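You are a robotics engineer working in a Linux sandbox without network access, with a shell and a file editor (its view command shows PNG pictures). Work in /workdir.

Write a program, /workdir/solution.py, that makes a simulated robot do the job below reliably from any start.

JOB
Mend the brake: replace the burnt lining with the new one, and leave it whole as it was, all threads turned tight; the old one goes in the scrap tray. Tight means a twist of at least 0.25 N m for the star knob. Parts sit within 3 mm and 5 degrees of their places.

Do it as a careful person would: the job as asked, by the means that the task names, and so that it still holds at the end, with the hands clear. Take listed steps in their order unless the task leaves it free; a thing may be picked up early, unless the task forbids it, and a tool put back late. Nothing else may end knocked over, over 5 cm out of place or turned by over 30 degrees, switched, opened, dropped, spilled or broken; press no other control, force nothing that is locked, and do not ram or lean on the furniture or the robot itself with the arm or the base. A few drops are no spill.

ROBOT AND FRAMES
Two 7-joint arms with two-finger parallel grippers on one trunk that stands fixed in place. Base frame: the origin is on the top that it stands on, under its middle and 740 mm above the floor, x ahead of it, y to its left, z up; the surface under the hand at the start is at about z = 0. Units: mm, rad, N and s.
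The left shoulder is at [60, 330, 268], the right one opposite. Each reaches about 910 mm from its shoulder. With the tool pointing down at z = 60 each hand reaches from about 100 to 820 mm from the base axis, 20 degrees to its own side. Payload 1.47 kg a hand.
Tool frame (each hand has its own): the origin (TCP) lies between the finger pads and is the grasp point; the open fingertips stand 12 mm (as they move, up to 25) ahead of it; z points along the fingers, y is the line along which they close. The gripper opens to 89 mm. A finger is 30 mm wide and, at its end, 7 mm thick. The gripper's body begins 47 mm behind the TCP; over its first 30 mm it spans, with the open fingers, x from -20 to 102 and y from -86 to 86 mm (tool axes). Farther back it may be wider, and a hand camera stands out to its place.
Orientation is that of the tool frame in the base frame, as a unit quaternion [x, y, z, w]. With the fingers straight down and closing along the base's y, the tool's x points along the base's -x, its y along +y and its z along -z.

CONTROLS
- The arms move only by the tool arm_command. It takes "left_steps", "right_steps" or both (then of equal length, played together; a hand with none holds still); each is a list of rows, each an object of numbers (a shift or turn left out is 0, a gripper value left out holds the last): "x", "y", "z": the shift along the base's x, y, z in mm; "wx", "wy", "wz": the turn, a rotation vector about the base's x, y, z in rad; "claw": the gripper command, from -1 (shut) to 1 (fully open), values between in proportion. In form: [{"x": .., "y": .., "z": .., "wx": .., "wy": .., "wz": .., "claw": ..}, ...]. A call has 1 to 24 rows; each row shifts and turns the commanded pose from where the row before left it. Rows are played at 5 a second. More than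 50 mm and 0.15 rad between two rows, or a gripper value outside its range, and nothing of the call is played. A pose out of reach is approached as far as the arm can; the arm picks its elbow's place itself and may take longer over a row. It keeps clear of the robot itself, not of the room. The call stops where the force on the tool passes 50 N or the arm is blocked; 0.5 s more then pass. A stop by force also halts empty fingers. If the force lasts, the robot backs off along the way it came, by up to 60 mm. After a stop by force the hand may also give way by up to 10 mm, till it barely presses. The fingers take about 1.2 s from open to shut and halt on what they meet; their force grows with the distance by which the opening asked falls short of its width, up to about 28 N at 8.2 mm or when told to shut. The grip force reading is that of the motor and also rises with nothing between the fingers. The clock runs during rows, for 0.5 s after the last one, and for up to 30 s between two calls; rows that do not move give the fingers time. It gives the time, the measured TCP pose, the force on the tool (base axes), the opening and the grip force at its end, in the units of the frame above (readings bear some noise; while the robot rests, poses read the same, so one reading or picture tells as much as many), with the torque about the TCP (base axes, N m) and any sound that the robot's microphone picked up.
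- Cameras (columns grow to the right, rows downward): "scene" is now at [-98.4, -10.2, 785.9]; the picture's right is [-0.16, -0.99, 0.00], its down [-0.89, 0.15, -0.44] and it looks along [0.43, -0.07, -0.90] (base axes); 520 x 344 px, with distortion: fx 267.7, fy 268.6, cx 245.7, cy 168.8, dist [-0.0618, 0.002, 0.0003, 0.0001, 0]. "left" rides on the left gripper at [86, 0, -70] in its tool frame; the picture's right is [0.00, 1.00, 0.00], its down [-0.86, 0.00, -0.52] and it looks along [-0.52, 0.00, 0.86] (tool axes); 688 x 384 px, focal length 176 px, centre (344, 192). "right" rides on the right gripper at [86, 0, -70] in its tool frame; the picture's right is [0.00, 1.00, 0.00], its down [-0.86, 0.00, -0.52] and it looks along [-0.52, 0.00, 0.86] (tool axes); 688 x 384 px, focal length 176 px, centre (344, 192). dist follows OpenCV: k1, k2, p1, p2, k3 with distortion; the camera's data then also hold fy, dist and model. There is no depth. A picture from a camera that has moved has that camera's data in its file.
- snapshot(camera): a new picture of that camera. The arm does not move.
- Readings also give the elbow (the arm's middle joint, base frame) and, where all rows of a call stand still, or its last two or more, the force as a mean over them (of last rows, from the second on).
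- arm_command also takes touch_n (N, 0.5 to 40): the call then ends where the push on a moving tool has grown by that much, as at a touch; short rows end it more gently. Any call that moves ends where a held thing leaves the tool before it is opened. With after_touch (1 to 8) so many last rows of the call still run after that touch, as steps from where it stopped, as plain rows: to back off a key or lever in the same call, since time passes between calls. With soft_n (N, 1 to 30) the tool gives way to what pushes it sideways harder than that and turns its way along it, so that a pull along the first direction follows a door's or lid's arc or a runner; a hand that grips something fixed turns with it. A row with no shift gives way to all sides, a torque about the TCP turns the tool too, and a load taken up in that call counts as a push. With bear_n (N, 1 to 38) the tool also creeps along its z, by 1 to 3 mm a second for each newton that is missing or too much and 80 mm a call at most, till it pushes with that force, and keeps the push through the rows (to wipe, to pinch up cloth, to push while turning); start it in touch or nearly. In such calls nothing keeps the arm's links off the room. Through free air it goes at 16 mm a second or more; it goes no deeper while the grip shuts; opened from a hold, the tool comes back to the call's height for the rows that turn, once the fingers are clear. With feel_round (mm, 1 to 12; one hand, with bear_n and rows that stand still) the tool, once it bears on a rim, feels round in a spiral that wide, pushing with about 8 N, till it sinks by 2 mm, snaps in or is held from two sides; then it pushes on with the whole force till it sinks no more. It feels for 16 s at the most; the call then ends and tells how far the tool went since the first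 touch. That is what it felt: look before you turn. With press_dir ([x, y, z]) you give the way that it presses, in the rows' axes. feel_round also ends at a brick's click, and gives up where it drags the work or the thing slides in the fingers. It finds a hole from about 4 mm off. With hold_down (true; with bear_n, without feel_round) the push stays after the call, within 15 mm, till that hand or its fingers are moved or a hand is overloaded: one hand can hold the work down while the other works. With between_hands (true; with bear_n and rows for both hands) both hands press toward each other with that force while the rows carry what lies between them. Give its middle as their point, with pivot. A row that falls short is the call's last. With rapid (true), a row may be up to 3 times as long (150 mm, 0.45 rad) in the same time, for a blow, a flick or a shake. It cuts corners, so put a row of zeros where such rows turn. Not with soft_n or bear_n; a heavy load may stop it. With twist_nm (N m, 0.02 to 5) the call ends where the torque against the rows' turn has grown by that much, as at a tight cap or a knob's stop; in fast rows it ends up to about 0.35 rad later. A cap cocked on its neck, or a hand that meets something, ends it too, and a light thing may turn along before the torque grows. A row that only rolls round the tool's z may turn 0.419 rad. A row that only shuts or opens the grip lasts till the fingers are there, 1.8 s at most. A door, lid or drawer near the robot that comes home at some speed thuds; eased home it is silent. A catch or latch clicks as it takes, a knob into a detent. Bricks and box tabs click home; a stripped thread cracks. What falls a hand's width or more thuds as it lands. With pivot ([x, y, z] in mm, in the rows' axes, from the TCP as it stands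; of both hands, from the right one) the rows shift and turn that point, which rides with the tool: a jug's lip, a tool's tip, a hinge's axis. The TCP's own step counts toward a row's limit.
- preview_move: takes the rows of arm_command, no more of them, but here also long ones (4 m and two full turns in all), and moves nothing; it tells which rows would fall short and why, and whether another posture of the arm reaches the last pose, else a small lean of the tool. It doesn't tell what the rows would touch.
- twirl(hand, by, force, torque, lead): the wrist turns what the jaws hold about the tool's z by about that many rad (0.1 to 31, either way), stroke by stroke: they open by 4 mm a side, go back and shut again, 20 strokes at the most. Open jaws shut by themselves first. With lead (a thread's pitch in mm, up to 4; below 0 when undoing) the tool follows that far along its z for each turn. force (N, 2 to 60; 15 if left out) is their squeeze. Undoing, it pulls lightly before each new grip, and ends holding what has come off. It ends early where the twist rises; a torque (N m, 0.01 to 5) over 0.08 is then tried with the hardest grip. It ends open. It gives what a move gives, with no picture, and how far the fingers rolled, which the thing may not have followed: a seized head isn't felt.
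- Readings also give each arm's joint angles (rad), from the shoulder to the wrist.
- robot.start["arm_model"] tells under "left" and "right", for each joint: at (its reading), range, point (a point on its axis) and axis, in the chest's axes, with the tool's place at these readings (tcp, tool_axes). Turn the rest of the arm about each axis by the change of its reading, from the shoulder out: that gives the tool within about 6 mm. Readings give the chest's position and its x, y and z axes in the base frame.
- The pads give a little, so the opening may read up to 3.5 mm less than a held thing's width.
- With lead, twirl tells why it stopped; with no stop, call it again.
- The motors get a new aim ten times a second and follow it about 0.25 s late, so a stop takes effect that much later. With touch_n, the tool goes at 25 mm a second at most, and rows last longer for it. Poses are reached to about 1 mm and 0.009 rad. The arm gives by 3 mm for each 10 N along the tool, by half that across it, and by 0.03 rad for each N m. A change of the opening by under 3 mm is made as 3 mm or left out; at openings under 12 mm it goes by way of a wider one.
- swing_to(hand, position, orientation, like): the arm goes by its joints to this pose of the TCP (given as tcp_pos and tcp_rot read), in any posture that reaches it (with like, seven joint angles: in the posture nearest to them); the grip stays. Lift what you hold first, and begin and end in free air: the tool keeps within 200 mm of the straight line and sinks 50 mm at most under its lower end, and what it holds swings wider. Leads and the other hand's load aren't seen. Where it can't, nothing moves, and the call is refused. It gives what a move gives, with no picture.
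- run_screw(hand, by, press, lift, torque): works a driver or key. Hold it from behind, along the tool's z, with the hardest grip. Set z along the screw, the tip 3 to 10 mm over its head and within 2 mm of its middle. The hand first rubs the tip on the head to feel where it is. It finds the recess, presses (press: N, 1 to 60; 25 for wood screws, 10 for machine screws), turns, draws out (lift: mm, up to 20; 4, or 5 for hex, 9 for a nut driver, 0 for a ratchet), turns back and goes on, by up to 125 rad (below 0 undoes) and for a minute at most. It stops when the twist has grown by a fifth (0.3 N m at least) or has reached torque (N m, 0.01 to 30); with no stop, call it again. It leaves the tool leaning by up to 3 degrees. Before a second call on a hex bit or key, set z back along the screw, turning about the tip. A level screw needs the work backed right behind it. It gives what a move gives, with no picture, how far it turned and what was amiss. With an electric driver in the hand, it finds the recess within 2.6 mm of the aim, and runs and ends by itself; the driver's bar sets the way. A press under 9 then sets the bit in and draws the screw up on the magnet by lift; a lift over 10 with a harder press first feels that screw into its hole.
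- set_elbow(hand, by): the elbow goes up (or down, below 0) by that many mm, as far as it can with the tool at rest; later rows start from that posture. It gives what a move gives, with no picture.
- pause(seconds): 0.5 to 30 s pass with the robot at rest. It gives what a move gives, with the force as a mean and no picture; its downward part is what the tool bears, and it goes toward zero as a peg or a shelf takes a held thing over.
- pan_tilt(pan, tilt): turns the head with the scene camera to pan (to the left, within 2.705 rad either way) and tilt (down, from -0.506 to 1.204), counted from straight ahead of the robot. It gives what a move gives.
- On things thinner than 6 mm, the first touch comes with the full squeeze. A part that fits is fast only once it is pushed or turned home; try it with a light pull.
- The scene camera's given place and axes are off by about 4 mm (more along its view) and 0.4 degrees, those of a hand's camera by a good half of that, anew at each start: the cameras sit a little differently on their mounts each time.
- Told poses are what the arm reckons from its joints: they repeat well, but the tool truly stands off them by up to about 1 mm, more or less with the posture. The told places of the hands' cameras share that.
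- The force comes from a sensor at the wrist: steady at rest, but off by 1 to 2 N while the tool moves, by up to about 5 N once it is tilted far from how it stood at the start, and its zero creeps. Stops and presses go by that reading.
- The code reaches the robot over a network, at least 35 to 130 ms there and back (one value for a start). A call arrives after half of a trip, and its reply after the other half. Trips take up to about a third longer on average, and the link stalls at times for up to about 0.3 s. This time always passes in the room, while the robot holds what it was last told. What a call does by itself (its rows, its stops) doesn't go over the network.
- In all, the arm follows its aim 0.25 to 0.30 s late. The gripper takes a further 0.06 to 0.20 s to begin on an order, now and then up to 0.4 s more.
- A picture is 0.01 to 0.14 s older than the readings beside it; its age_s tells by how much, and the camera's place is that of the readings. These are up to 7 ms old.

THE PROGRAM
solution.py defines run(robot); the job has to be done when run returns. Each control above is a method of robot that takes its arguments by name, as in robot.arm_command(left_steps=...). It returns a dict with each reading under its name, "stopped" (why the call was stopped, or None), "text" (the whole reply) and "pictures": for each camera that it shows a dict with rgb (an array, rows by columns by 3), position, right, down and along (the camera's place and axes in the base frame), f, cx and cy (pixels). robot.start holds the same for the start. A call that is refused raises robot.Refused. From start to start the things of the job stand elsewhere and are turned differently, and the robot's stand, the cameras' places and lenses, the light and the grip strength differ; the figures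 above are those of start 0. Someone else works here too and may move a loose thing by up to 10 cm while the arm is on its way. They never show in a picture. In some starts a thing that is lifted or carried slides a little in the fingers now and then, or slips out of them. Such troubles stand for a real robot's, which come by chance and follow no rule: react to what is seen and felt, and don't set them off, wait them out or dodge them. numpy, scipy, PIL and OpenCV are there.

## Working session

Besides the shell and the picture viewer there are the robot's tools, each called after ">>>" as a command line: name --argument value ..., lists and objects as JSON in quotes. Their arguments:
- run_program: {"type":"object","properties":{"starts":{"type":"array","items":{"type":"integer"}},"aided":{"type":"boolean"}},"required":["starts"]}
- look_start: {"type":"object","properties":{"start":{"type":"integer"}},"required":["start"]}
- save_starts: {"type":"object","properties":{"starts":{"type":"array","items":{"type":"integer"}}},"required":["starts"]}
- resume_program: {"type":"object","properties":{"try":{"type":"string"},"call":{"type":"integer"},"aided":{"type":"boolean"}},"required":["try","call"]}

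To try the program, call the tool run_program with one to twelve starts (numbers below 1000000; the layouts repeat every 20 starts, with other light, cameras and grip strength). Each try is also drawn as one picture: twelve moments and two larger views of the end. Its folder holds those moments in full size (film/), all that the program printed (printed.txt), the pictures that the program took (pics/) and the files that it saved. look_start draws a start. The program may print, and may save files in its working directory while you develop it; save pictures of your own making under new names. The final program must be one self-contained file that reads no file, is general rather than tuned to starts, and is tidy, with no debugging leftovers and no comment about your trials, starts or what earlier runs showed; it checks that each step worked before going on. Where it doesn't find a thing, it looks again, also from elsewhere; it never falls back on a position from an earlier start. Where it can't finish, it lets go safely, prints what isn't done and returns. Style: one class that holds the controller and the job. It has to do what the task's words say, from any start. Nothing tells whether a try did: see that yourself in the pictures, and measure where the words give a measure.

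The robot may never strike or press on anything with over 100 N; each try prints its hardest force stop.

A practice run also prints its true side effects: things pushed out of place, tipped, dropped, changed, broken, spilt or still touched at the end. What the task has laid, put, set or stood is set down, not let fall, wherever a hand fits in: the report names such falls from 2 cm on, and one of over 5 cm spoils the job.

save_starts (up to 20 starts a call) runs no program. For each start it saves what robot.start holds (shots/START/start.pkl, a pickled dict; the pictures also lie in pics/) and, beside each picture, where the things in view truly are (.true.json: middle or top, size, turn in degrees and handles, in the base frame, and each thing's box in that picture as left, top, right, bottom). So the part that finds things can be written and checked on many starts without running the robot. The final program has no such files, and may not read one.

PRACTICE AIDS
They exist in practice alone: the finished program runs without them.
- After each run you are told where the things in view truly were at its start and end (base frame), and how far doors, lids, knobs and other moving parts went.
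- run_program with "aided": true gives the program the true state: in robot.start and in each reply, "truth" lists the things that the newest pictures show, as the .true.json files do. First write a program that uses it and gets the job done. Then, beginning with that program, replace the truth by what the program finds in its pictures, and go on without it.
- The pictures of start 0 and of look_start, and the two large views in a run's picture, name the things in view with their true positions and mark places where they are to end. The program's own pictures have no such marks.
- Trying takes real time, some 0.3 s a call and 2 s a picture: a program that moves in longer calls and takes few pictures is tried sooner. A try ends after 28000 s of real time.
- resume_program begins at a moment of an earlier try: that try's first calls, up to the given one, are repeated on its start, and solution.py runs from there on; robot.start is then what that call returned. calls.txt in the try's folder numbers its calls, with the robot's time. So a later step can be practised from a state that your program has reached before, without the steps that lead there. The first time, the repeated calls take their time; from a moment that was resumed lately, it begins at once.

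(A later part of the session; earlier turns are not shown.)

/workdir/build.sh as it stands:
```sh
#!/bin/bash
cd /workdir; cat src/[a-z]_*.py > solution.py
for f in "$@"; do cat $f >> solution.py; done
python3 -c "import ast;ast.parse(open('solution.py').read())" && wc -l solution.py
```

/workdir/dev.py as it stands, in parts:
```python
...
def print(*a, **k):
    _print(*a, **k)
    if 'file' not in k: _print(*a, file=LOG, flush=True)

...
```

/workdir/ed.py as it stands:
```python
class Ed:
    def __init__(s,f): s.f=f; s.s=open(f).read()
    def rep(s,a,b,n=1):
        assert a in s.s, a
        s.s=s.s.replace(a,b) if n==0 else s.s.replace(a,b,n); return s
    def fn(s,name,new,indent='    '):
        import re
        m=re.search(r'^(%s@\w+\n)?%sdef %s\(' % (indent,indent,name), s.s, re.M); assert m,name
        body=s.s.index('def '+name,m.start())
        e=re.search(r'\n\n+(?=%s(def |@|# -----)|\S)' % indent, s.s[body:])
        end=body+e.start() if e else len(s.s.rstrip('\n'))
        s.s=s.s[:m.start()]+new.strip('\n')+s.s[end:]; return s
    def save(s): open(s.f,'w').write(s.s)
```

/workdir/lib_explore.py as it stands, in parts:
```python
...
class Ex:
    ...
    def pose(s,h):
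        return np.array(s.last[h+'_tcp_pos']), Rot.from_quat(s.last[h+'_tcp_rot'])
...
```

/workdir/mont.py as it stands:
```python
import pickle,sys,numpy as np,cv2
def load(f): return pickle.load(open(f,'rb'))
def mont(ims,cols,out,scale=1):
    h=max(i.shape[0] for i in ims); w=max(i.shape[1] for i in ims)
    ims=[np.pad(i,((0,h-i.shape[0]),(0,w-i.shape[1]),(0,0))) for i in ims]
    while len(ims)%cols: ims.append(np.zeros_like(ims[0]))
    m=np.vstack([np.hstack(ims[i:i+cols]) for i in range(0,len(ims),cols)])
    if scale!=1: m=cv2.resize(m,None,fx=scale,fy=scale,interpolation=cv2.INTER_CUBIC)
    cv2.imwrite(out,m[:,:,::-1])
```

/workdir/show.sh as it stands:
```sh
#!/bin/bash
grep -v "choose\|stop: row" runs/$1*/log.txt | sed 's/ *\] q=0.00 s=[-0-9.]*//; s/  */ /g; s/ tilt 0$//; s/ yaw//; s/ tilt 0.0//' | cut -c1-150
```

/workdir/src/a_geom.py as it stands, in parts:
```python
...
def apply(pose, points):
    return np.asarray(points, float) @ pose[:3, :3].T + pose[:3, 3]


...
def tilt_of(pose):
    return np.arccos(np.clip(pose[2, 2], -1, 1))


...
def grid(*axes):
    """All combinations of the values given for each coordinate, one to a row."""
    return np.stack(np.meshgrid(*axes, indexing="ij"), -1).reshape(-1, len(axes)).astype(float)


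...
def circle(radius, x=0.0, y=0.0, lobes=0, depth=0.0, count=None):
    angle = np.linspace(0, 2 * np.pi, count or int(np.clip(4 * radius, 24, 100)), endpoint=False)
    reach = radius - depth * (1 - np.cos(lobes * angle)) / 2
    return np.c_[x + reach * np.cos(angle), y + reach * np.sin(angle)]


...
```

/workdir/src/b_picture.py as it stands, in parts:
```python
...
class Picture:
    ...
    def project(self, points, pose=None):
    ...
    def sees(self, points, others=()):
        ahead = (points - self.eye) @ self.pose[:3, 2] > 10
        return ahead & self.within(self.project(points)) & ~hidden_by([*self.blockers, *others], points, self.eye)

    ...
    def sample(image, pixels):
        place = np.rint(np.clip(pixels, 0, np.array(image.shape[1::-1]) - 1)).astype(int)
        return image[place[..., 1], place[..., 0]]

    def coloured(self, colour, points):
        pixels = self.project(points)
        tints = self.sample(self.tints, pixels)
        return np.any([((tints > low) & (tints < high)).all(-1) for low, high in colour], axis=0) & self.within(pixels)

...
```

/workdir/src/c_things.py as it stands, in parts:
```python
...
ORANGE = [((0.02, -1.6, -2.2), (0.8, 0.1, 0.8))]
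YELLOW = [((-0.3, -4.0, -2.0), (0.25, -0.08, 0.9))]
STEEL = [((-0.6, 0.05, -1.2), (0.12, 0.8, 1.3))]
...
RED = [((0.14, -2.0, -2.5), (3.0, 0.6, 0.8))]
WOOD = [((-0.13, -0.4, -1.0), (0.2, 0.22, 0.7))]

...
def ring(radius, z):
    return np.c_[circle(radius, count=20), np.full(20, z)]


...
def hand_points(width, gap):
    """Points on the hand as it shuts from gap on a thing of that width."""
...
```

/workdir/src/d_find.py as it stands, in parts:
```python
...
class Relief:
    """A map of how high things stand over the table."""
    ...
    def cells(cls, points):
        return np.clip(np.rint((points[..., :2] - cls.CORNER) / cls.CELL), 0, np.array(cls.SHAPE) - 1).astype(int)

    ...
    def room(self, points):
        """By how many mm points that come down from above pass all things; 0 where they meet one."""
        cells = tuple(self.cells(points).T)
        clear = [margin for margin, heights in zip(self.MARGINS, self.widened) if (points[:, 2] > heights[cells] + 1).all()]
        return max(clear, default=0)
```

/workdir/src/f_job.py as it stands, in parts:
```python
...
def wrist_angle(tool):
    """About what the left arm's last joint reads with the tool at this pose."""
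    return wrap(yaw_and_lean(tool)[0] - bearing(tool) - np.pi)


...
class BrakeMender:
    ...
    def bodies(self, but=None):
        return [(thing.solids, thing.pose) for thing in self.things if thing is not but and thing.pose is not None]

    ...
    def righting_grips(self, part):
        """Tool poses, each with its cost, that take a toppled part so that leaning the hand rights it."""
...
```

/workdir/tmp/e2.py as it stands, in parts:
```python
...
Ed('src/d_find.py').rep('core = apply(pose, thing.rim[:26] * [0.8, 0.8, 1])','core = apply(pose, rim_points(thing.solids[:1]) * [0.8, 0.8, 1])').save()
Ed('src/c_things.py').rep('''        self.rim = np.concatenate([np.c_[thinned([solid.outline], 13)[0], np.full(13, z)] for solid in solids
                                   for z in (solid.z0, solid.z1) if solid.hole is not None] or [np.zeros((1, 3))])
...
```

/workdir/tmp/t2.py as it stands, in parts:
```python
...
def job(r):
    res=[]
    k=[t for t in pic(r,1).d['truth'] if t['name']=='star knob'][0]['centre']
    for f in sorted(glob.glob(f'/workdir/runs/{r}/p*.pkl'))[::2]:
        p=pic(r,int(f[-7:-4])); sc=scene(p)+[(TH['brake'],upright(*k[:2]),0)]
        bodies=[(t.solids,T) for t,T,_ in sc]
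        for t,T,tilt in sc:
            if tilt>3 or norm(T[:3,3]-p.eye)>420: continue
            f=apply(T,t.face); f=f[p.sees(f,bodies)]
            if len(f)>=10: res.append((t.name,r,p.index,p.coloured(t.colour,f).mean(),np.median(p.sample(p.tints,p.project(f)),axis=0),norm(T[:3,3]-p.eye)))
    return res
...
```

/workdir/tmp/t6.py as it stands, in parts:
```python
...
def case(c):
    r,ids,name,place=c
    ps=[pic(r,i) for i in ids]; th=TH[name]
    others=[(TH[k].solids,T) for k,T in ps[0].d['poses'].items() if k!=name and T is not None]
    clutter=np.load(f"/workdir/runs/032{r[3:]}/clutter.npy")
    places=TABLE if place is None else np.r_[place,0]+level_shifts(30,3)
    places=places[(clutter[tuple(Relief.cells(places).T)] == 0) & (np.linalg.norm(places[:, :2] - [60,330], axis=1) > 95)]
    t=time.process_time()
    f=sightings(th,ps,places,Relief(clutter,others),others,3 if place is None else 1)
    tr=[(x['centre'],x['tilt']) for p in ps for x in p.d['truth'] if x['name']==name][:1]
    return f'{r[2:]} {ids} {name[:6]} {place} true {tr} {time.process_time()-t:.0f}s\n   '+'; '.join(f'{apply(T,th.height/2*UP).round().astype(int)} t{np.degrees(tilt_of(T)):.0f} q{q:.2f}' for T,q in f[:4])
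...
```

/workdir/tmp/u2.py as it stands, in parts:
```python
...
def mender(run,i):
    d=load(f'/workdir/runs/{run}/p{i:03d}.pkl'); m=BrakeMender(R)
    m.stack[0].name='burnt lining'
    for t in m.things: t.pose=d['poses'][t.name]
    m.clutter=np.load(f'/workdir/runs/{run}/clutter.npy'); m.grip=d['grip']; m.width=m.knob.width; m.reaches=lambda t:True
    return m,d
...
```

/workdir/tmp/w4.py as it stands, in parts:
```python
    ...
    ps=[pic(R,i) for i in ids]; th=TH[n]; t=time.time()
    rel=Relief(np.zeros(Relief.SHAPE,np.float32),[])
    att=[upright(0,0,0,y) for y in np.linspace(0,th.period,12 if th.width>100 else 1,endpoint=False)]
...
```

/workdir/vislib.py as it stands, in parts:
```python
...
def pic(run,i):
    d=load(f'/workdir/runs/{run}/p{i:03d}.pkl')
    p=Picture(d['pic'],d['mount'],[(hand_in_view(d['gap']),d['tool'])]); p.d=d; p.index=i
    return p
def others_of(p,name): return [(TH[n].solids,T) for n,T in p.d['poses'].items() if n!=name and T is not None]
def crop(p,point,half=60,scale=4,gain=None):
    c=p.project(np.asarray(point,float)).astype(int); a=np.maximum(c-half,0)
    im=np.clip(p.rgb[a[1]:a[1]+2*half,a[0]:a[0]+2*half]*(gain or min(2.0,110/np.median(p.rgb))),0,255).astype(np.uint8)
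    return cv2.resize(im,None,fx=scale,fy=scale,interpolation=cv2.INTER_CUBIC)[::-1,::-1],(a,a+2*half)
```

```bash
cd /workdir; ./show.sh 033_start46 | tail -42 | head -30; cat > tmp/u3.py <<'E'
exec(open('/workdir/tmp/u2.py').read().split("for run,i in")[0])
m,d=mender('033_start49',77); part=m.knob
rel=Relief(m.clutter,m.bodies()); im=(rel.heights.clip(0,120)*2).astype(np.uint8)[::-1,::-1]
cv2.imwrite('/workdir/tmp/u3.png',im)
rel=Relief(m.clutter,m.bodies(part)); P=hand_points(m.width,m.width+14)
print(part.pose[:3,3],tilt_of(part.pose))
for c,tool in m.righting_grips(part)[::6]:
    W=apply(tool,P); h=rel.widened[0][tuple(rel.cells(W).T)]; bad=W[:,2]<=h+1
    print(round(c,2),tool[:3,3],round(wrist_angle(tool),1),rel.room(W),P[bad][:1].round(),W[bad][:1].round(),h[bad][:1])
E
python3 tmp/u3.py
```

```text
 635.9 confirm new lining [74] q=0.84 s=0.2 [397.5 132.1 -0. ] 50.2 | err [-1.1 -0.1 -0. ] 0.2
 635.9 confirm star knob [74, 75] q=0.68 s=-0.0 [264. 139.2 5. ] 130.5 tilt 22.9 | err [4. 4.2 5. ] 3.5
 635.9 TAKE star knob
 640.5 confirm star knob [76] q=0.49 s=0.0 [264.4 141.5 4.8] 131.5 tilt 20.8 | err [4.4 6.5 4.8] 4.5
 647.7 PARK star knob
 650.9 SLID star knob [77] q=0.65 s=-0.1 [252.9 127.2 43.9] 127.1 tilt 19.8 | err [-3.1 -0.8 1.4] 0.1 tilt 21
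 655.9 down star knob [ [258.6 131.6 2.3] 131.4 tilt 0.1 | err [0.6 1.6 1.3] 0.4 tilt 8 F [1.1, -0.2, 0.7] T [0.04, 0.11, 0.04]
 658.1 confirm star knob [78] q=0.85 s=-0.1 [259.5 129.3 0. ] 131.5 | err [0.5 0.3 0. ] 0.5
 righted [259.53 129.35 0. ] [([259.0, 129.0, 12.0], 0)]
 658.1 TAKE spring plate
 664.1 confirm spring plate [79] q=0.85 s=-0.6 [ 252.5 -132.3 0. ] 0.8 tilt 0.1 | err [-0.5 0.7 0. ] -0.0
DROP spring plate [263.8 -34.3 178.3] [([256.0, -164.0, 16.0], 180)]
 675.6 TAKE_STOCK spring plate
 683.2 confirm spring plate [81, 82] q=0.35 s=0.0 [261.2 -0.6 75. ] 0.3 | err [ 5.2 163.4 75. ] -0.0 tilt 180
 683.2 SEARCH spring plate
 683.2 sighting spring plate [81, 82] q=0.39 s=-0.0 [396.1 126.8 11. ] -0.3 | err [140.1 290.8 11. ] 0.0 tilt 180
 683.2 sighting spring plate [81, 82] q=0.38 s=-0.0 [418.9 89.2 26.7] -168.5 tilt 107.6 | err [162.9 253.2 26.7] 0.0 tilt 180
 702.2 sighting spring plate [83, 84, 85] q=0.43 s=0.0 [ 279.6 -158.9 23.6] 116.6 tilt 91.9 | err [23.6 5.1 23.6] -0.0 tilt 180
 702.2 sighting spring plate [83, 84, 85] q=0.39 s=0.0 [ 278. -165.3 25. ] -170.1 tilt 102.9 | err [22. -1.3 25. ] 0.0 tilt 180
 702.2 sighting spring plate [83, 84, 85] q=0.36 s=0.0 [417.8 161.7 11. ] -0.0 | err [161.8 325.7 11. ] 0.0 tilt 180
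 702.2 sighting spring plate [83, 84, 85] q=0.36 s=0.0 [ 275.7 -136. 25.3] 179.1 tilt 105.0 | err [19.7 28. 25.3] 0.0 tilt 180
 702.2 sighting spring plate [83, 84, 85] q=0.35 s=0.0 [395.4 131.6 11. ] 0.0 | err [139.4 295.6 11. ] -0.0 tilt 180
 748.8 sighting spring plate [94, 95] q=0.68 s=0.0 [548.9 219.7 22.3] -5.2 tilt 71.6 | err [292.9 383.7 22.3] 0.0 tilt 180
 748.8 sighting spring plate [94, 95] q=0.66 s=0.0 [553.4 219.4 24.9] -170.7 tilt 109.6 | err [297.4 383.4 24.9] 0.0 tilt 180
 748.8 sighting spring plate [94, 95] q=0.55 s=0.0 [556.9 227.1 19.1] -1.0 tilt 55.1 | err [300.9 391.1 19.1] -0.0 tilt 180
 748.8 sighting spring plate [94, 95] q=0.48 s=0.0 [398.2 131.9 17.8] -1.3 tilt 14.4 | err [142.2 295.9 17.8] -0.0 tilt 180
 748.8 sighting spring plate [94, 95] q=0.48 s=0.0 [401.4 135.7 43.5] -143.6 tilt 151.3 | err [145.4 299.7 43.5] 0.0 tilt 180
 ~~~~~~~~~~~~~~~^^^^^^
 File "solution.py", line 1529, in method
 return getattr(BrakeMender, name)(self, *a, **k)
[431.43 106.5   24.02] 3.140888409970258
5.76 [431.44 106.51  25.65] 0.5 0 [[ 68.   0. -50.]] [[499. 103.  76.]] [270.]
5.76 [431.44 106.51  25.65] 0.7 0 [[ 21.  36. -44.]] [[457.  74.  70.]] [270.]
5.76 [431.44 106.51  25.65] 0.9 0 [[ 15.  43. -20.]] [[460.  71.  46.]] [270.]
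5.76 [431.44 106.51  25.65] 1.1 0 [[15. 31. 24.]] [[460.  88.   2.]] [270.]
5.76 [431.44 106.51  25.65] 1.3 0 [[ 5. 38. 24.]] [[461.  82.   2.]] [270.]
5.76 [431.44 106.51  25.65] 1.5 0 [[-5. 38. 24.]] [[459.  80.   2.]] [270.]
5.76 [431.44 106.51  25.65] 1.7 0 [[-15.  38.  24.]] [[460.  77.   2.]] [270.]
5.76 [431.44 106.51  25.65] 1.9 0 [[-15.  38.  24.]] [[465.  83.   2.]] [270.]
5.76 [431.44 106.51  25.65] 2.1 0 [[-15.  31.  24.]] [[462.  91.   2.]] [270.]
5.76 [431.44 106.51  25.65] 2.3 0 [[-15.  31.  24.]] [[464.  97.   2.]] [270.]
5.76 [431.44 106.51  25.65] 2.5 0 [[-15.  31.  24.]] [[466. 104.   2.]] [270.]
5.76 [431.44 106.51  25.65] 2.7 0 [[-15.  24.  24.]] [[460. 107.   2.]] [270.]
5.76 [431.44 106.51  25.65] 2.9 0 [[-15.  31.  24.]] [[464. 117.   2.]] [270.]
5.76 [431.44 106.51  25.65] 3.1 0 [[-15.  31.  24.]] [[461. 123.   2.]] [270.]
5.76 [431.44 106.51  25.65] -3.0 0 [[-15.  43. -20.]] [[462. 140.  46.]] [270.]
5.76 [431.44 106.51  25.65] -2.8 0 [[-21.  54. -44.]] [[463. 155.  70.]] [270.]
5.76 [431.44 106.51  25.65] -2.6 0 [[ 94.   0. -50.]] [[337. 107.  76.]] [75.]
5.76 [431.44 106.51  25.65] -2.4 0 [[ 94.   8. -50.]] [[337.  96.  76.]] [75.]
5.76 [431.44 106.51  25.65] -2.2 0 [[103.  16. -50.]] [[330.  81.  76.]] [75.]
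5.76 [431.44 106.51  25.65] -2.0 0 [[ -60.    0. -130.]] [[481. 140. 156.]] [270.]
5.76 [431.44 106.51  25.65] -1.8 0 [[ -60.    0. -130.]] [[473. 150. 156.]] [270.]
5.76 [431.44 106.51  25.65] -1.6 0 [[ -60.    0. -130.]] [[464. 157. 156.]] [270.]
5.76 [431.44 106.51  25.65] -1.4 0 [[-15. -24.  24.]] [[459. 112.   2.]] [270.]
5.76 [431.44 106.51  25.65] -1.2 0 [[-15. -31.  24.]] [[464. 116.   2.]] [270.]
5.76 [431.44 106.51  25.65] -1.0 0 [[-15. -31.  24.]] [[462. 122.   2.]] [270.]
5.76 [431.44 106.51  25.65] -0.8 0 [[ 105.    0. -100.]] [[455.   4. 126.]] [270.]
5.76 [431.44 106.51  25.65] -0.6 0 [[ 68.   0. -50.]] [[460.  45.  76.]] [270.]
5.76 [431.44 106.51  25.65] -0.4 0 [[ 68.   0. -50.]] [[471.  52.  76.]] [270.]
5.76 [431.44 106.51  25.65] -0.2 0 [[ 68.   0. -50.]] [[482.  61.  76.]] [270.]
5.76 [431.44 106.51  25.65] 0.0 0 [[ 68.   0. -50.]] [[490.  71.  76.]] [270.]
5.76 [431.44 106.51  25.65] 0.2 0 [[ 68.   0. -50.]] [[496.  84.  76.]] [270.]
5.76 [431.44 106.51  25.65] 0.4 0 [[ 68.   0. -50.]] [[499.  97.  76.]] [270.]
5.76 [431.44 106.51  25.65] 0.6 0 [[ 68.   0. -50.]] [[499. 110.  76.]] [270.]
```

View /workdir/tmp/u3.png

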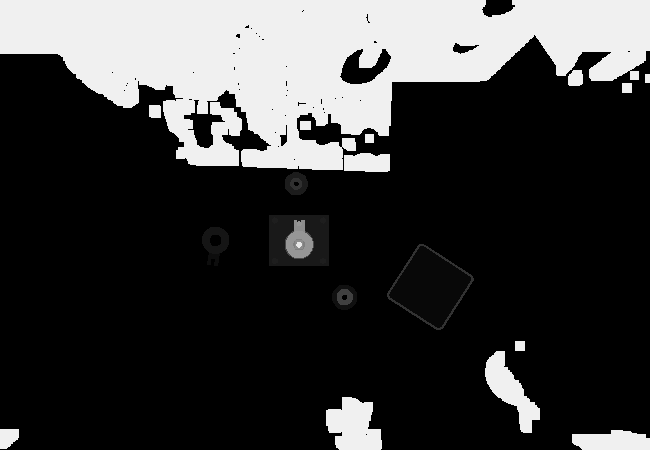

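```bash
cd /workdir; cat > tmp/u1.py <<'E'
import sys
sys.path.insert(0,'/workdir')
from vislib import *
p=pic('033_start49',77)
print([x for x in p.d['truth'] if 'leaflet' in x['name']])
a=np.clip(p.rgb,0,255).astype(np.uint8)[::-1,::-1]
p=pic('033_start49',76); b=np.clip(p.rgb,0,255).astype(np.uint8)[::-1,::-1]
ims=[]
for i in (81,82,83,84,85,86,87):
    p=pic('033_start46',i)
    try: ims.append(cv2.resize(crop(p,(256,-164,20),40,4)[0],(196,196)))
    except Exception as e: ims.append(np.zeros((196,196,3),np.uint8))
low=np.hstack(ims); low=np.pad(low,((0,0),(0,1376-low.shape[1]),(0,0)))
cv2.imwrite('tmp/u1.png',cv2.cvtColor(np.vstack([np.hstack([a,b]),low]),cv2.COLOR_RGB2BGR))
E
python3 tmp/u1.py
```

```text
[{'name': 'brake leaflet', 'centre': [556.0, 127.0, 133.0], 'size': [420.0, 193.0, 265.0], 'yaw': -92.0, 'tilt': 0, 'foot_top_z': [0.0, 265.0]}]
```

View /workdir/tmp/u1.png

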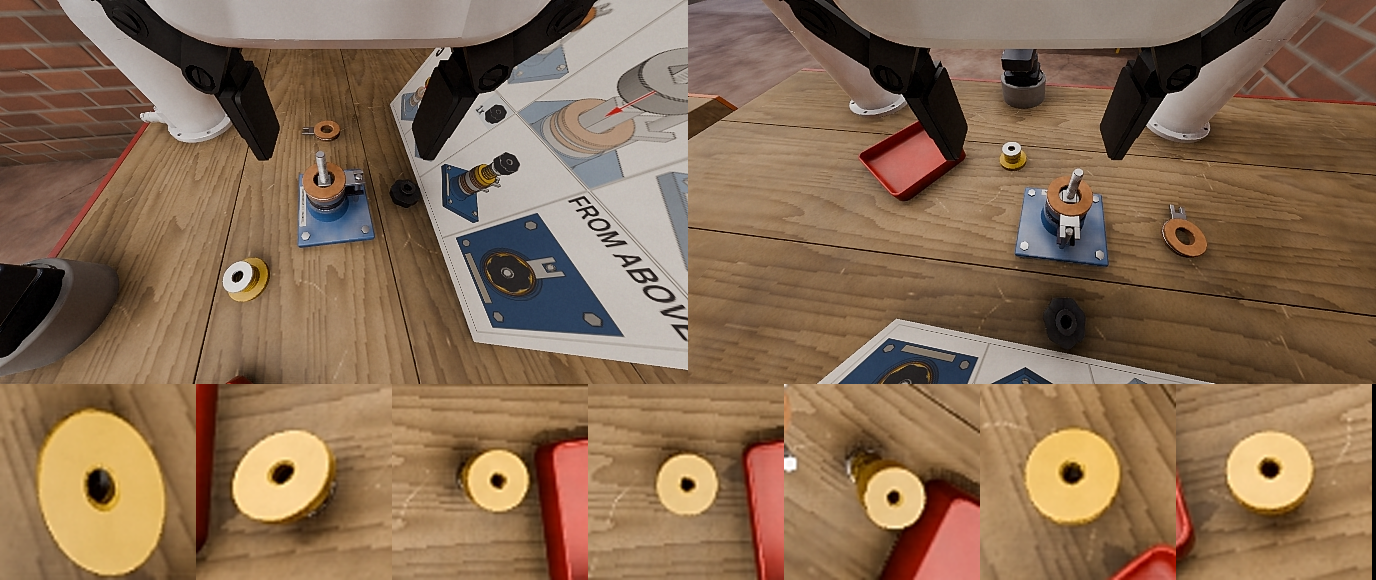

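```bash
cd /workdir; cat > tmp/u4.py <<'E'
import sys
sys.path.insert(0,'/workdir')
from vislib import *
for i in (81,82,83,84,85,86,87):
    p=pic('033_start46',i); P=ring(16,32)+[256,-164,0]
    t=p.sample(p.tints,p.project(P)); print(i,np.percentile(t,[10,50,90],axis=0).T.round(2).tolist(),p.coloured(YELLOW,P).mean(),p.coloured(WOOD,P).mean())
E
python3 tmp/u4.py
```

```text
81 [[-0.08, -0.07, -0.07], [-0.15, -0.12, -0.07], [0.46, 0.48, 0.49]] 0.85 1.0
82 [[-0.12, -0.11, -0.11], [0.04, 0.05, 0.06], [0.58, 0.59, 0.6]] 0.0 1.0
83 [[-0.08, -0.07, -0.07], [-0.07, -0.06, -0.05], [0.42, 0.43, 0.44]] 0.0 1.0
84 [[-0.1, -0.09, -0.09], [-0.01, -0.0, 0.02], [0.46, 0.47, 0.49]] 0.0 1.0
85 [[-0.08, -0.08, -0.07], [-0.01, 0.01, 0.03], [0.41, 0.43, 0.45]] 0.0 1.0
86 [[-0.08, -0.08, -0.07], [-0.2, -0.17, -0.11], [0.47, 0.5, 0.52]] 1.0 1.0
87 [[-0.12, -0.12, -0.11], [0.03, 0.06, 0.07], [0.6, 0.61, 0.62]] 0.0 1.0
```

```bash
cd /workdir; cat > tmp/u4.py <<'E'
import sys,glob
sys.path.insert(0,'/workdir')
from vislib import *
T=grid(np.arange(120,440,4.),np.arange(-300,400,4.),[0])
for r in sorted(glob.glob('runs/028_*'))+sorted(glob.glob('runs/033_*')):
    r=r[5:]; out=[]
    for i in (1,2,3,12,20):
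        p=pic(r,i); P=T[p.sees(T,others_of(p,''))]
        if len(P)<50: continue
        t=p.sample(p.tints,p.project(P)); w=p.coloured(WOOD,P)
        out.append(f'{np.percentile(t[w,2],90):.2f}/{np.percentile(t[w,2],99):.2f}')
    print(r,out)
E
python3 tmp/u4.py
```

```text
028_start10 ['0.13/0.18', '0.16/0.22', '0.14/0.19', '0.19/0.25', '0.25/0.33']
028_start19 ['0.12/0.19', '0.15/0.23', '0.14/0.21', '0.16/0.24', '0.34/0.42']
028_start38 ['0.15/0.22', '0.18/0.28', '0.18/0.26', '0.21/0.28', '0.25/0.34']
028_start44 ['0.14/0.21', '0.17/0.24', '0.14/0.22', '0.18/0.25', '0.15/0.22']
028_start46 ['0.13/0.21', '0.15/0.25', '0.12/0.20', '0.13/0.19', '0.20/0.25']
028_start47 ['0.19/0.29', '0.21/0.32', '0.20/0.28', '0.17/0.24', '0.31/0.43']
028_start49 ['0.14/0.21', '0.17/0.24', '0.15/0.21', '0.18/0.22', '0.31/0.41']
028_start51 ['0.16/0.24', '0.20/0.28', '0.19/0.26', '0.18/0.24', '0.39/0.48']
028_start53 ['0.15/0.22', '0.21/0.28', '0.17/0.24', '0.20/0.26', '0.19/0.28']
028_start56 ['0.15/0.20', '0.17/0.24', '0.15/0.20', '0.20/0.26', '0.29/0.36']
033_start41 ['0.12/0.18', '0.16/0.23', '0.14/0.20', '0.19/0.24', '0.20/0.27']
033_start46 ['0.14/0.22', '0.15/0.25', '0.12/0.20', '0.13/0.19', '0.38/0.46']
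033_start47 ['0.19/0.28', '0.20/0.32', '0.19/0.28', '0.17/0.24', '0.21/0.30']
033_start49 ['0.14/0.20', '0.16/0.24', '0.16/0.22', '0.18/0.23', '0.23/0.30']
```

```bash
cd /workdir; cat > tmp/e3.py <<'E'
import sys; sys.path.insert(0,'/workdir')
from ed import Ed
Ed('src/c_things.py').rep('YELLOW = [((-0.3, -4.0, -2.0), (0.25, -0.08, 0.9))]','YELLOW = [((-0.3, -4.0, -2.0), (0.25, -0.08, 0.9)), ((-0.3, -4.0, 0.35), (-0.04, 0.2, 1.2))]').rep('WOOD = [((-0.13, -0.4, -1.0), (0.2, 0.22, 0.7))]','WOOD = [((-0.13, -0.4, -1.0), (0.2, 0.22, 0.35)), ((-0.04, -0.4, 0.35), (0.2, 0.22, 0.7))]').save()
E
python3 tmp/e3.py; cat > tmp/t7.py <<'E'
exec(open('/workdir/tmp/t6.py').read().split("C=[")[0].replace('runs/032{r[3:]}','runs/{r}'))
C=[('033_start46',(81,82),S,None),('033_start46',(83,84,85),S,None),('033_start46',(86,87),S,(256,-164)),('033_start46',(94,95),S,(549,220)),('033_start46',(94,95),S,None)]
from multiprocessing import Pool
with Pool(2) as P:
    for x in P.imap(case,C): print(x,flush=True)
E
python3 tmp/t7.py; grep -n "SEARCH\|confirm spring" runs/033_start46/log.txt | cut -c1-150 | tail -22
```

```text
3_start46 (81, 82) spring None true [([256.0, -164.0, 16.0], 180)] 8s
   [ 256 -164   15] t179 q0.80; [ 258 -171   18] t144 q0.51; [396 127  27] t0 q0.39; [ 255 -160   29] t37 q0.36
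3_start46 (83, 84, 85) spring None true [([256.0, -164.0, 16.0], 180)] 7s
   [ 255 -165   16] t180 q0.81; [ 250 -170   21] t141 q0.49; [ 296 -154   22] t92 q0.41; [ 258 -159   27] t73 q0.40
3_start46 (86, 87) spring (256, -164) true [([256.0, -164.0, 16.0], 180)] 2s
   [ 255 -164   16] t180 q0.86; [ 252 -159   20] t141 q0.41; [ 264 -165   31] t62 q0.39; [ 253 -166   28] t40 q0.34
3_start46 (94, 95) spring (549, 220) true [([256.0, -164.0, 16.0], 180)] 1s
   [538 219  20] t110 q0.66; [564 230  28] t70 q0.61; [568 229  29] t53 q0.51; [528 220  23] t142 q0.50
3_start46 (94, 95) spring None true [([256.0, -164.0, 16.0], 180)] 6s
   [ 256 -167   18] t166 q0.99; [ 251 -170   20] t141 q0.74; [538 219  20] t110 q0.66; [401 135  33] t14 q0.48
44: 248.6   confirm spring plate [21, 22] q=0.86 s=-0.3 [ 255.4 -132.4    0. ] yaw -1.0 tilt 0.0 | err [ 0.4 -0.4  0. ] 0.0 tilt 0
46: 248.6 SEARCH star knob
53: 262.4   confirm spring plate [25] q=0.91 s=-0.4 [ 254.1 -131.2    0. ] yaw -0.5 tilt 0.1 | err [-0.9  0.8  0. ] 0.0 tilt 0
56: 281.8   confirm spring plate [27, 28] q=0.27 s=-0.0 [260.7  -1.3  75. ] yaw 0.4 tilt 0.0 | err [ 22.7 129.7  75. ] -0.0 tilt 0
57: 281.8 SEARCH spring plate
61: 289.6   confirm spring plate [29, 30] q=0.86 s=-0.3 [ 237.3 -130.4    0. ] yaw -0.2 tilt 0.0 | err [-0.7  0.6  0. ] -0.0 tilt 0
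68: 315.9   confirm spring plate [33, 34] q=0.83 s=-0.1 [ 238.6 -130.8    0. ] yaw -1.0 tilt 0.0 | err [0.6 0.2 0. ] -0.0 tilt 0
70: 315.9 SEARCH star knob
121: 444.5   confirm spring plate [49] q=0.83 s=-0.4 [ 237.5 -129.3    0. ] yaw -1.4 tilt 0.0 | err [-0.5  1.7  0. ] 0.0 tilt 0
125: 464.3   confirm spring plate [51, 52] q=0.32 s=-0.0 [261.   -1.4  75. ] yaw -0.0 tilt 0.0 | err [-191.   202.6   70.5] 0.0 tilt 109
126: 464.3 SEARCH spring plate
132: 478.6   confirm spring plate [53, 54] q=0.70 s=0.1 [ 464.2 -214.3   25.3] yaw 72.6 tilt 110.3 | err [ 12.2 -10.3  20.8] 0.0 tilt 109
136: 486.5   confirm spring plate [55] q=0.86 s=-0.0 [ 462.5 -212.7   25.4] yaw 73.1 tilt 110.6 | err [10.5 -8.7 20.9] 0.0 tilt 109
142: 506.1   confirm spring plate [57] q=0.04 s=0.0 [ 249.2 -124.5   14. ] yaw 56.2 tilt 32.0 | err [-3.8  8.5 14. ] 0.0 tilt 0
145: 513.7   confirm spring plate [58, 59] q=0.35 s=-0.0 [ 260.6 -134.6   13.1] yaw 60.4 tilt 36.7 | err [ 7.6 -1.6 13.1] -0.0 tilt 0
146: 513.7 SEARCH spring plate
150: 520.7   confirm spring plate [60, 61] q=0.85 s=-0.3 [ 252.5 -133.     0. ] yaw 0.6 tilt 0.0 | err [-0.5  0.   0. ] 0.0 tilt 0
157: 544.5   confirm spring plate [64, 65] q=0.89 s=-0.1 [ 253.3 -133.5    0. ] yaw 0.9 tilt 0.0 | err [ 0.3 -0.5  0. ] 0.0 tilt 0
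159: 544.5 SEARCH star knob
205: 664.1   confirm spring plate [79] q=0.85 s=-0.6 [ 252.5 -132.3    0. ] yaw 0.8 tilt 0.1 | err [-0.5  0.7  0. ] -0.0 tilt 0
208: 683.2   confirm spring plate [81, 82] q=0.35 s=0.0 [261.2  -0.6  75. ] yaw 0.3 tilt 0.0 | err [  5.2 163.4  75. ] -0.0 tilt 180
209: 683.2 SEARCH spring plate
```

```bash
cd /workdir; grep -H "Trying again\|Giving up" runs/02[0-9]_*/log.txt | sed 's#runs/##; s#/log.txt##' | cut -c1-130 | head -50
```

```text
027_start10:Giving up: the scrap tray is nowhere to be seen. Not done: replace the burnt lining.
027_start12:Trying again: the upper lining slipped out of the fingers.
027_start12:Trying again: the upper lining slipped out of the fingers.
027_start14:Trying again: the burnt lining is not where it was put.
027_start15:Trying again: the fingers missed the new lining.
027_start15:Trying again: the brake disc does not go down to its seat.
027_start18:Trying again: the burnt lining is not where it was put.
027_start19:Trying again: the new lining sticks.
027_start19:Trying again: the new lining is not where it was.
027_start19:Trying again: the brake disc is not where it was.
028_start19:Trying again: there is no room for the hand at the new lining.
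028_start19:Trying again: there is no room for the hand at the new lining.
028_start19:Trying again: there is no room for the hand at the new lining.
028_start19:Trying again: there is no room for the hand at the new lining.
028_start19:Trying again: there is no room for the hand at the new lining.
028_start19:Trying again: there is no room for the hand at the new lining.
028_start19:Trying again: there is no room for the hand at the new lining.
028_start19:Trying again: there is no room for the hand at the new lining.
028_start19:Giving up: the new lining could not be put in its place. Not done: put on the new lining; put on the brake disc; put o
028_start38:Trying again: the fingers missed the star knob.
028_start44:Trying again: there is no room for the hand at the spring plate.
028_start49:Trying again: the brake disc is not where it was.
028_start49:Trying again: there is no room for the hand at the spring plate.
028_start49:Trying again: the spring plate slipped out of the fingers.
028_start49:Trying again: there is no room for the hand at the spring plate.
028_start51:Trying again: the spring plate slipped out of the fingers.
028_start51:Trying again: the spring plate slipped out of the fingers.
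028_start53:Trying again: there is no room for the hand at the spring plate.
028_start56:Trying again: the fingers met something on the way to the new lining.
029_start19:Trying again: the fingers missed the star knob.
```

```bash
cd /workdir; for r in 028_start38 029_start19; do echo == $r; ./show.sh $r | grep -B7 -A8 "missed the star" ; done; ./show.sh 028_start49 | grep -B3 -A8 "disc is not where"; ./show.sh 028_start56 | grep -B5 -A8 "met something"
```

```text
== 028_start38
 430.8 gauge spring plate [46] q=0.71 s=-0.1 [308.4 149.5 121.2] -44.8 tilt 0.3 | err [-0.6 -0.5 0.2] 0.0
 430.8 base brake [46] q=0.69 s=-0.0 [308.7 149.8 -0. ] -0.0
 432.2 aligned spring plate [ [308.7 149.6 120.7] -44.9 tilt 0.4 | err [-1.3 -0.4 0.2] 0.0 tilt 0 F [0.4, 0.6, -1.1] T [-0.11, 0.05, 0.0]
 437.7 down spring plate [ [308.8 149.5 74.9] -44.8 tilt 0.4 | err [-1.2 -0.5 -0.1] 0.0 tilt 0 F [0.5, 0.5, 0.7] T [-0.08, 0.1, 0.01]
 440.0 confirm spring plate [47] q=0.70 s=-0.2 [309.2 150. 75. ] -45.5 | err [-0.8 0. 0. ] 0.0
 440.0 TAKE star knob
 444.1 confirm star knob [48] q=0.92 s=0.0 [325.9 282.5 0. ] -101.7 | err [-1.1 -0.5 0. ] -0.7
Trying again: the fingers missed the star knob.
 452.7 TAKE_STOCK star knob
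 460.1 confirm star knob [49, 50] q=0.01 s=-0.0 [331.6 275.8 0. ] -88.2 | err [-57.4 25.8 0. ] 13.8
 460.1 SEARCH star knob
 460.1 sighting star knob [49, 50] q=0.78 s=-0.0 [388.1 249.5 -0. ] 0.2 | err [-0.9 -0.5 -0. ] -0.7
 467.6 confirm star knob [51, 52] q=0.77 s=0.1 [387.9 249.4 -0. ] -0.8 | err [-1.1 -0.6 -0. ] -1.7
 467.6 TAKE star knob
 475.0 confirm star knob [53] q=0.86 s=-0.0 [387.5 249.5 -0. ] 0.7 | err [-1.5 -0.5 -0. ] -0.1
 482.3 SCREW_ON star knob
== 029_start19
 419.3 gauge spring plate [46] q=0.72 s=-0.2 [310.6 151.1 131.7] -46.0 tilt 0.3 | err [0.6 0.1 0.7] -0.0
 419.3 base brake [46] q=0.80 s=-0.0 [309.8 150.2 0. ] -0.3
 420.7 aligned spring plate [ [309.5 150.2 122.2] -46.0 tilt 0.1 | err [0.5 0.2 0.2] 0.0 tilt 0 F [0.2, 0.1, -1.6] T [0.0, 0.01, -0.01]
 427.7 down spring plate [ [309.8 149.6 75.1] -45.9 tilt 0.1 | err [-0.2 0.6 0.1] -0.0 tilt 0 F [-1.1, 1.0, 3.1] T [0.04, 0.08, 0.01]
 430.4 confirm spring plate [47] q=0.75 s=-0.2 [310.2 149.8 75. ] -44.2 | err [0.2 0.8 0. ] -0.0
 430.4 TAKE star knob
 435.1 confirm star knob [48] q=0.85 s=-0.1 [327. 282.2 0. ] -104.2 | err [0. 0.2 0. ] -0.2
Trying again: the fingers missed the star knob.
 444.1 TAKE_STOCK star knob
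 451.4 confirm star knob [49, 50] q=0.01 s=-0.0 [321.1 283. 0. ] -105.9 | err [66.1 38. 0. ] -2.9
 451.4 SEARCH star knob
 451.4 sighting star knob [49, 50] q=0.95 s=0.0 [254.6 245.1 -0. ] -0.4 | err [-0.4 0.1 -0. ] -0.2
 451.4 sighting star knob [49, 50] q=0.88 s=0.0 [258.7 35.4 -0. ] 27.0 | err [ 3.7 -209.6 -0. ] -24.3
 451.4 sighting star knob [49, 50] q=0.42 s=0.0 [108. 298.5 0. ] -5.6 | err [-147. 53.5 0. ] -5.5
 451.4 sighting star knob [49, 50] q=0.42 s=0.0 [125.4 332.4 -0. ] 21.6 | err [-129.6 87.4 -0. ] 21.7
 459.2 confirm star knob [51, 52] q=0.90 s=0.0 [254.8 245.2 -0. ] -0.8 | err [-0.2 0.2 -0. ] -0.7
 339.2 confirm new lining [32] q=0.76 s=-0.1 [309.1 100.7 40. ] 1.3 | err [-0.4 0.7 0. ] 1.3
 339.2 TAKE brake disc
 343.7 confirm brake disc [33] q=0.83 s=0.2 [393.2 -99.5 -0. ] -22.1 | err [-26.8 10.5 -0. ] -1.1
Trying again: the brake disc is not where it was.
 343.7 TAKE_STOCK brake disc
 350.3 confirm brake disc [34, 35] q=0.02 s=0.0 [ 393.5 -105. -0. ] -0.6 | err [-68.5 21. -0. ] 19.4
 350.3 confirm star knob [34, 35] q=0.96 s=-0.0 [310.8 -31. -0. ] -126.1 | err [-0.2 0. -0. ] 0.9
 350.3 SEARCH brake disc
 350.3 sighting brake disc [34, 35] q=0.90 s=-0.0 [ 462.1 -126. -0. ] -20.2 | err [ 0.1 0. -0. ] -0.2
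 350.3 sighting brake disc [34, 35] q=0.43 s=-0.0 [ 237.1 -154.1 15. ] 11.2 | err [-224.9 -28.1 15. ] 31.2
 358.4 confirm brake disc [36, 37] q=0.88 s=0.0 [ 462.1 -126.2 -0. ] -20.1 | err [ 0.1 -0.2 -0. ] -0.1
 358.4 TAKE brake disc
 305.4 down burnt lining [ [ 287.1 -219.7 4.9] -77.5 tilt 0.3 | err [ 0.5 1. -0.1] 0.5 tilt 2 F [0.2, -0.3, 0.3] T [-0.02, -0.01, 0.0]
 308.0 confirm burnt lining [28] q=0.90 s=-0.5 [ 286.6 -220.6 4. ] -77.8 | err [0.2 0.2 0. ] -0.8
 308.0 TAKE new lining
 315.3 confirm new lining [29] q=0.83 s=0.0 [271.9 237.5 -0. ] -166.9 | err [-0.3 -0.1 -0. ] 0.1
 318.9 stop: l short [272.3 237.6 63.6] F [-0.1, -0.1, -0.2] T [0.01, -0.02, -0.01]
Trying again: the fingers met something on the way to the new lining.
 319.7 TAKE_STOCK new lining
 328.5 confirm new lining [30, 31] q=0.94 s=0.2 [272.3 237.5 -0. ] -167.2 | err [ 0.1 -0.1 -0. ] -0.2
 328.5 confirm upper lining [30, 31] q=0.89 s=0.1 [358.4 181.1 -0. ] 0.6 | err [-0.1 0.1 -0. ] 0.6
 328.5 TAKE new lining
 328.5 UNWIND
 340.9 confirm new lining [32] q=0.80 s=-0.0 [271.5 237.7 -0. ] -166.6 | err [-0.7 0.1 -0. ] 0.4
 348.9 THREAD_ON new lining
 356.1 SLID new lining [33] q=0.86 s=-0.3 [307.9 50.9 130.1] -1.1 tilt 3.6 | err [-0.6 0.7 -0.4] -0.1 tilt 3
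```

```bash
cd /workdir; cat > tmp/u1.py <<'E'
import sys
sys.path.insert(0,'/workdir')
from vislib import *
ims=[]
for i in (49,50):
    p=pic('029_start19',i); im=np.clip(p.rgb,0,255).astype(np.uint8).copy()
    cv2.circle(im,tuple(p.project(np.array([258.7,35.4,24])).astype(int).tolist()),14,(0,255,0),1); ims.append(im[::-1,::-1])
    print({k:v[:3,3].round() for k,v in p.d['poses'].items() if v is not None})
cv2.imwrite('tmp/u1.png',cv2.cvtColor(np.hstack(ims),cv2.COLOR_RGB2BGR))
E
python3 tmp/u1.py; cat > tmp/t7.py <<'E'
exec(open('/workdir/tmp/t6.py').read().split("C=[")[0].replace('np.load(f"/workdir/runs/032{r[3:]}/clutter.npy")','np.zeros(Relief.SHAPE,np.float32)'))
C=[('029_start19',(49,50),K,None),('028_start38',(49,50),K,None),('028_start49',(34,35),'brake disc',None)]
from multiprocessing import Pool
with Pool(2) as P:
    for x in P.imap(case,C): print(x,flush=True)
E
python3 tmp/t7.py
```

```text
{'brake': array([310., 150.,   0.]), 'scrap tray': array([ 300., -140.,    0.]), 'new lining': array([310., 151.,  40.]), 'burnt lining': array([ 300., -128.,    4.]), 'brake disc': array([310., 150.,  51.]), 'upper lining': array([310., 151.,  64.]), 'spring plate': array([310., 150.,  75.]), 'star knob': array([327., 282.,   0.])}
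{'brake': array([310., 150.,   0.]), 'scrap tray': array([ 300., -140.,    0.]), 'new lining': array([310., 151.,  40.]), 'burnt lining': array([ 300., -128.,    4.]), 'brake disc': array([310., 150.,  51.]), 'upper lining': array([310., 151.,  64.]), 'spring plate': array([310., 150.,  75.]), 'star knob': array([327., 282.,   0.])}
9_start19 (49, 50) star k None true [([255.0, 245.0, 12.0], 0)] 2s
   [255 245  12] t0 q0.93; [582 359  12] t0 q0.45; [260  35  12] t0 q0.00
8_start38 (49, 50) star k None true [([389.0, 250.0, 12.0], 0)] 2s
   [388 249  12] t0 q0.90; [502 372  12] t0 q0.42; [362 -81  37] t0 q0.00
8_start49 (34, 35) brake  None true [([462.0, -126.0, 7.0], 0)] 2s
   [ 462 -126    6] t0 q0.90; [ 237 -154   22] t0 q0.44; [318 -38  31] t0 q0.21
```

View /workdir/tmp/u1.png

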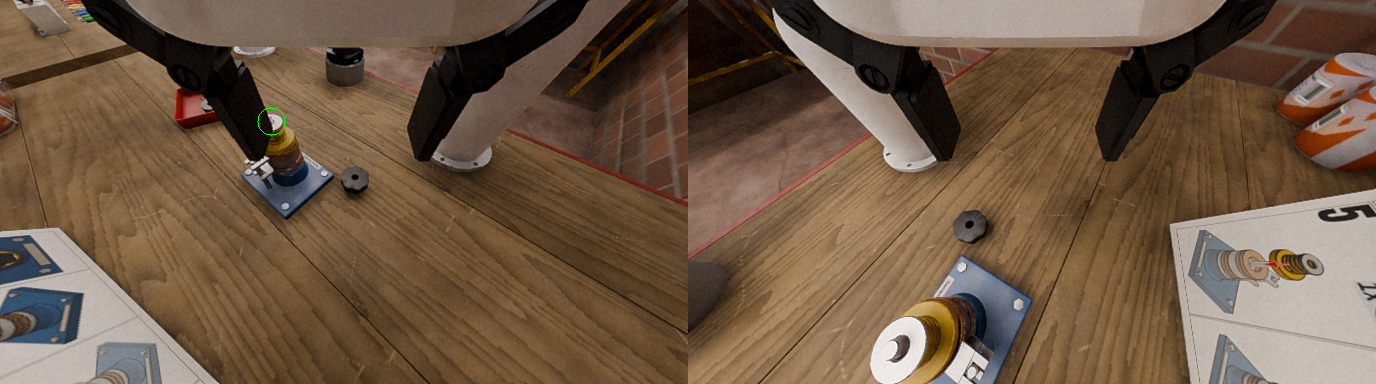

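```bash
cd /workdir; ./build.sh dev.py; rm -rf src_v3; cp -r src src_v3
```

```text
1541 solution.py
```

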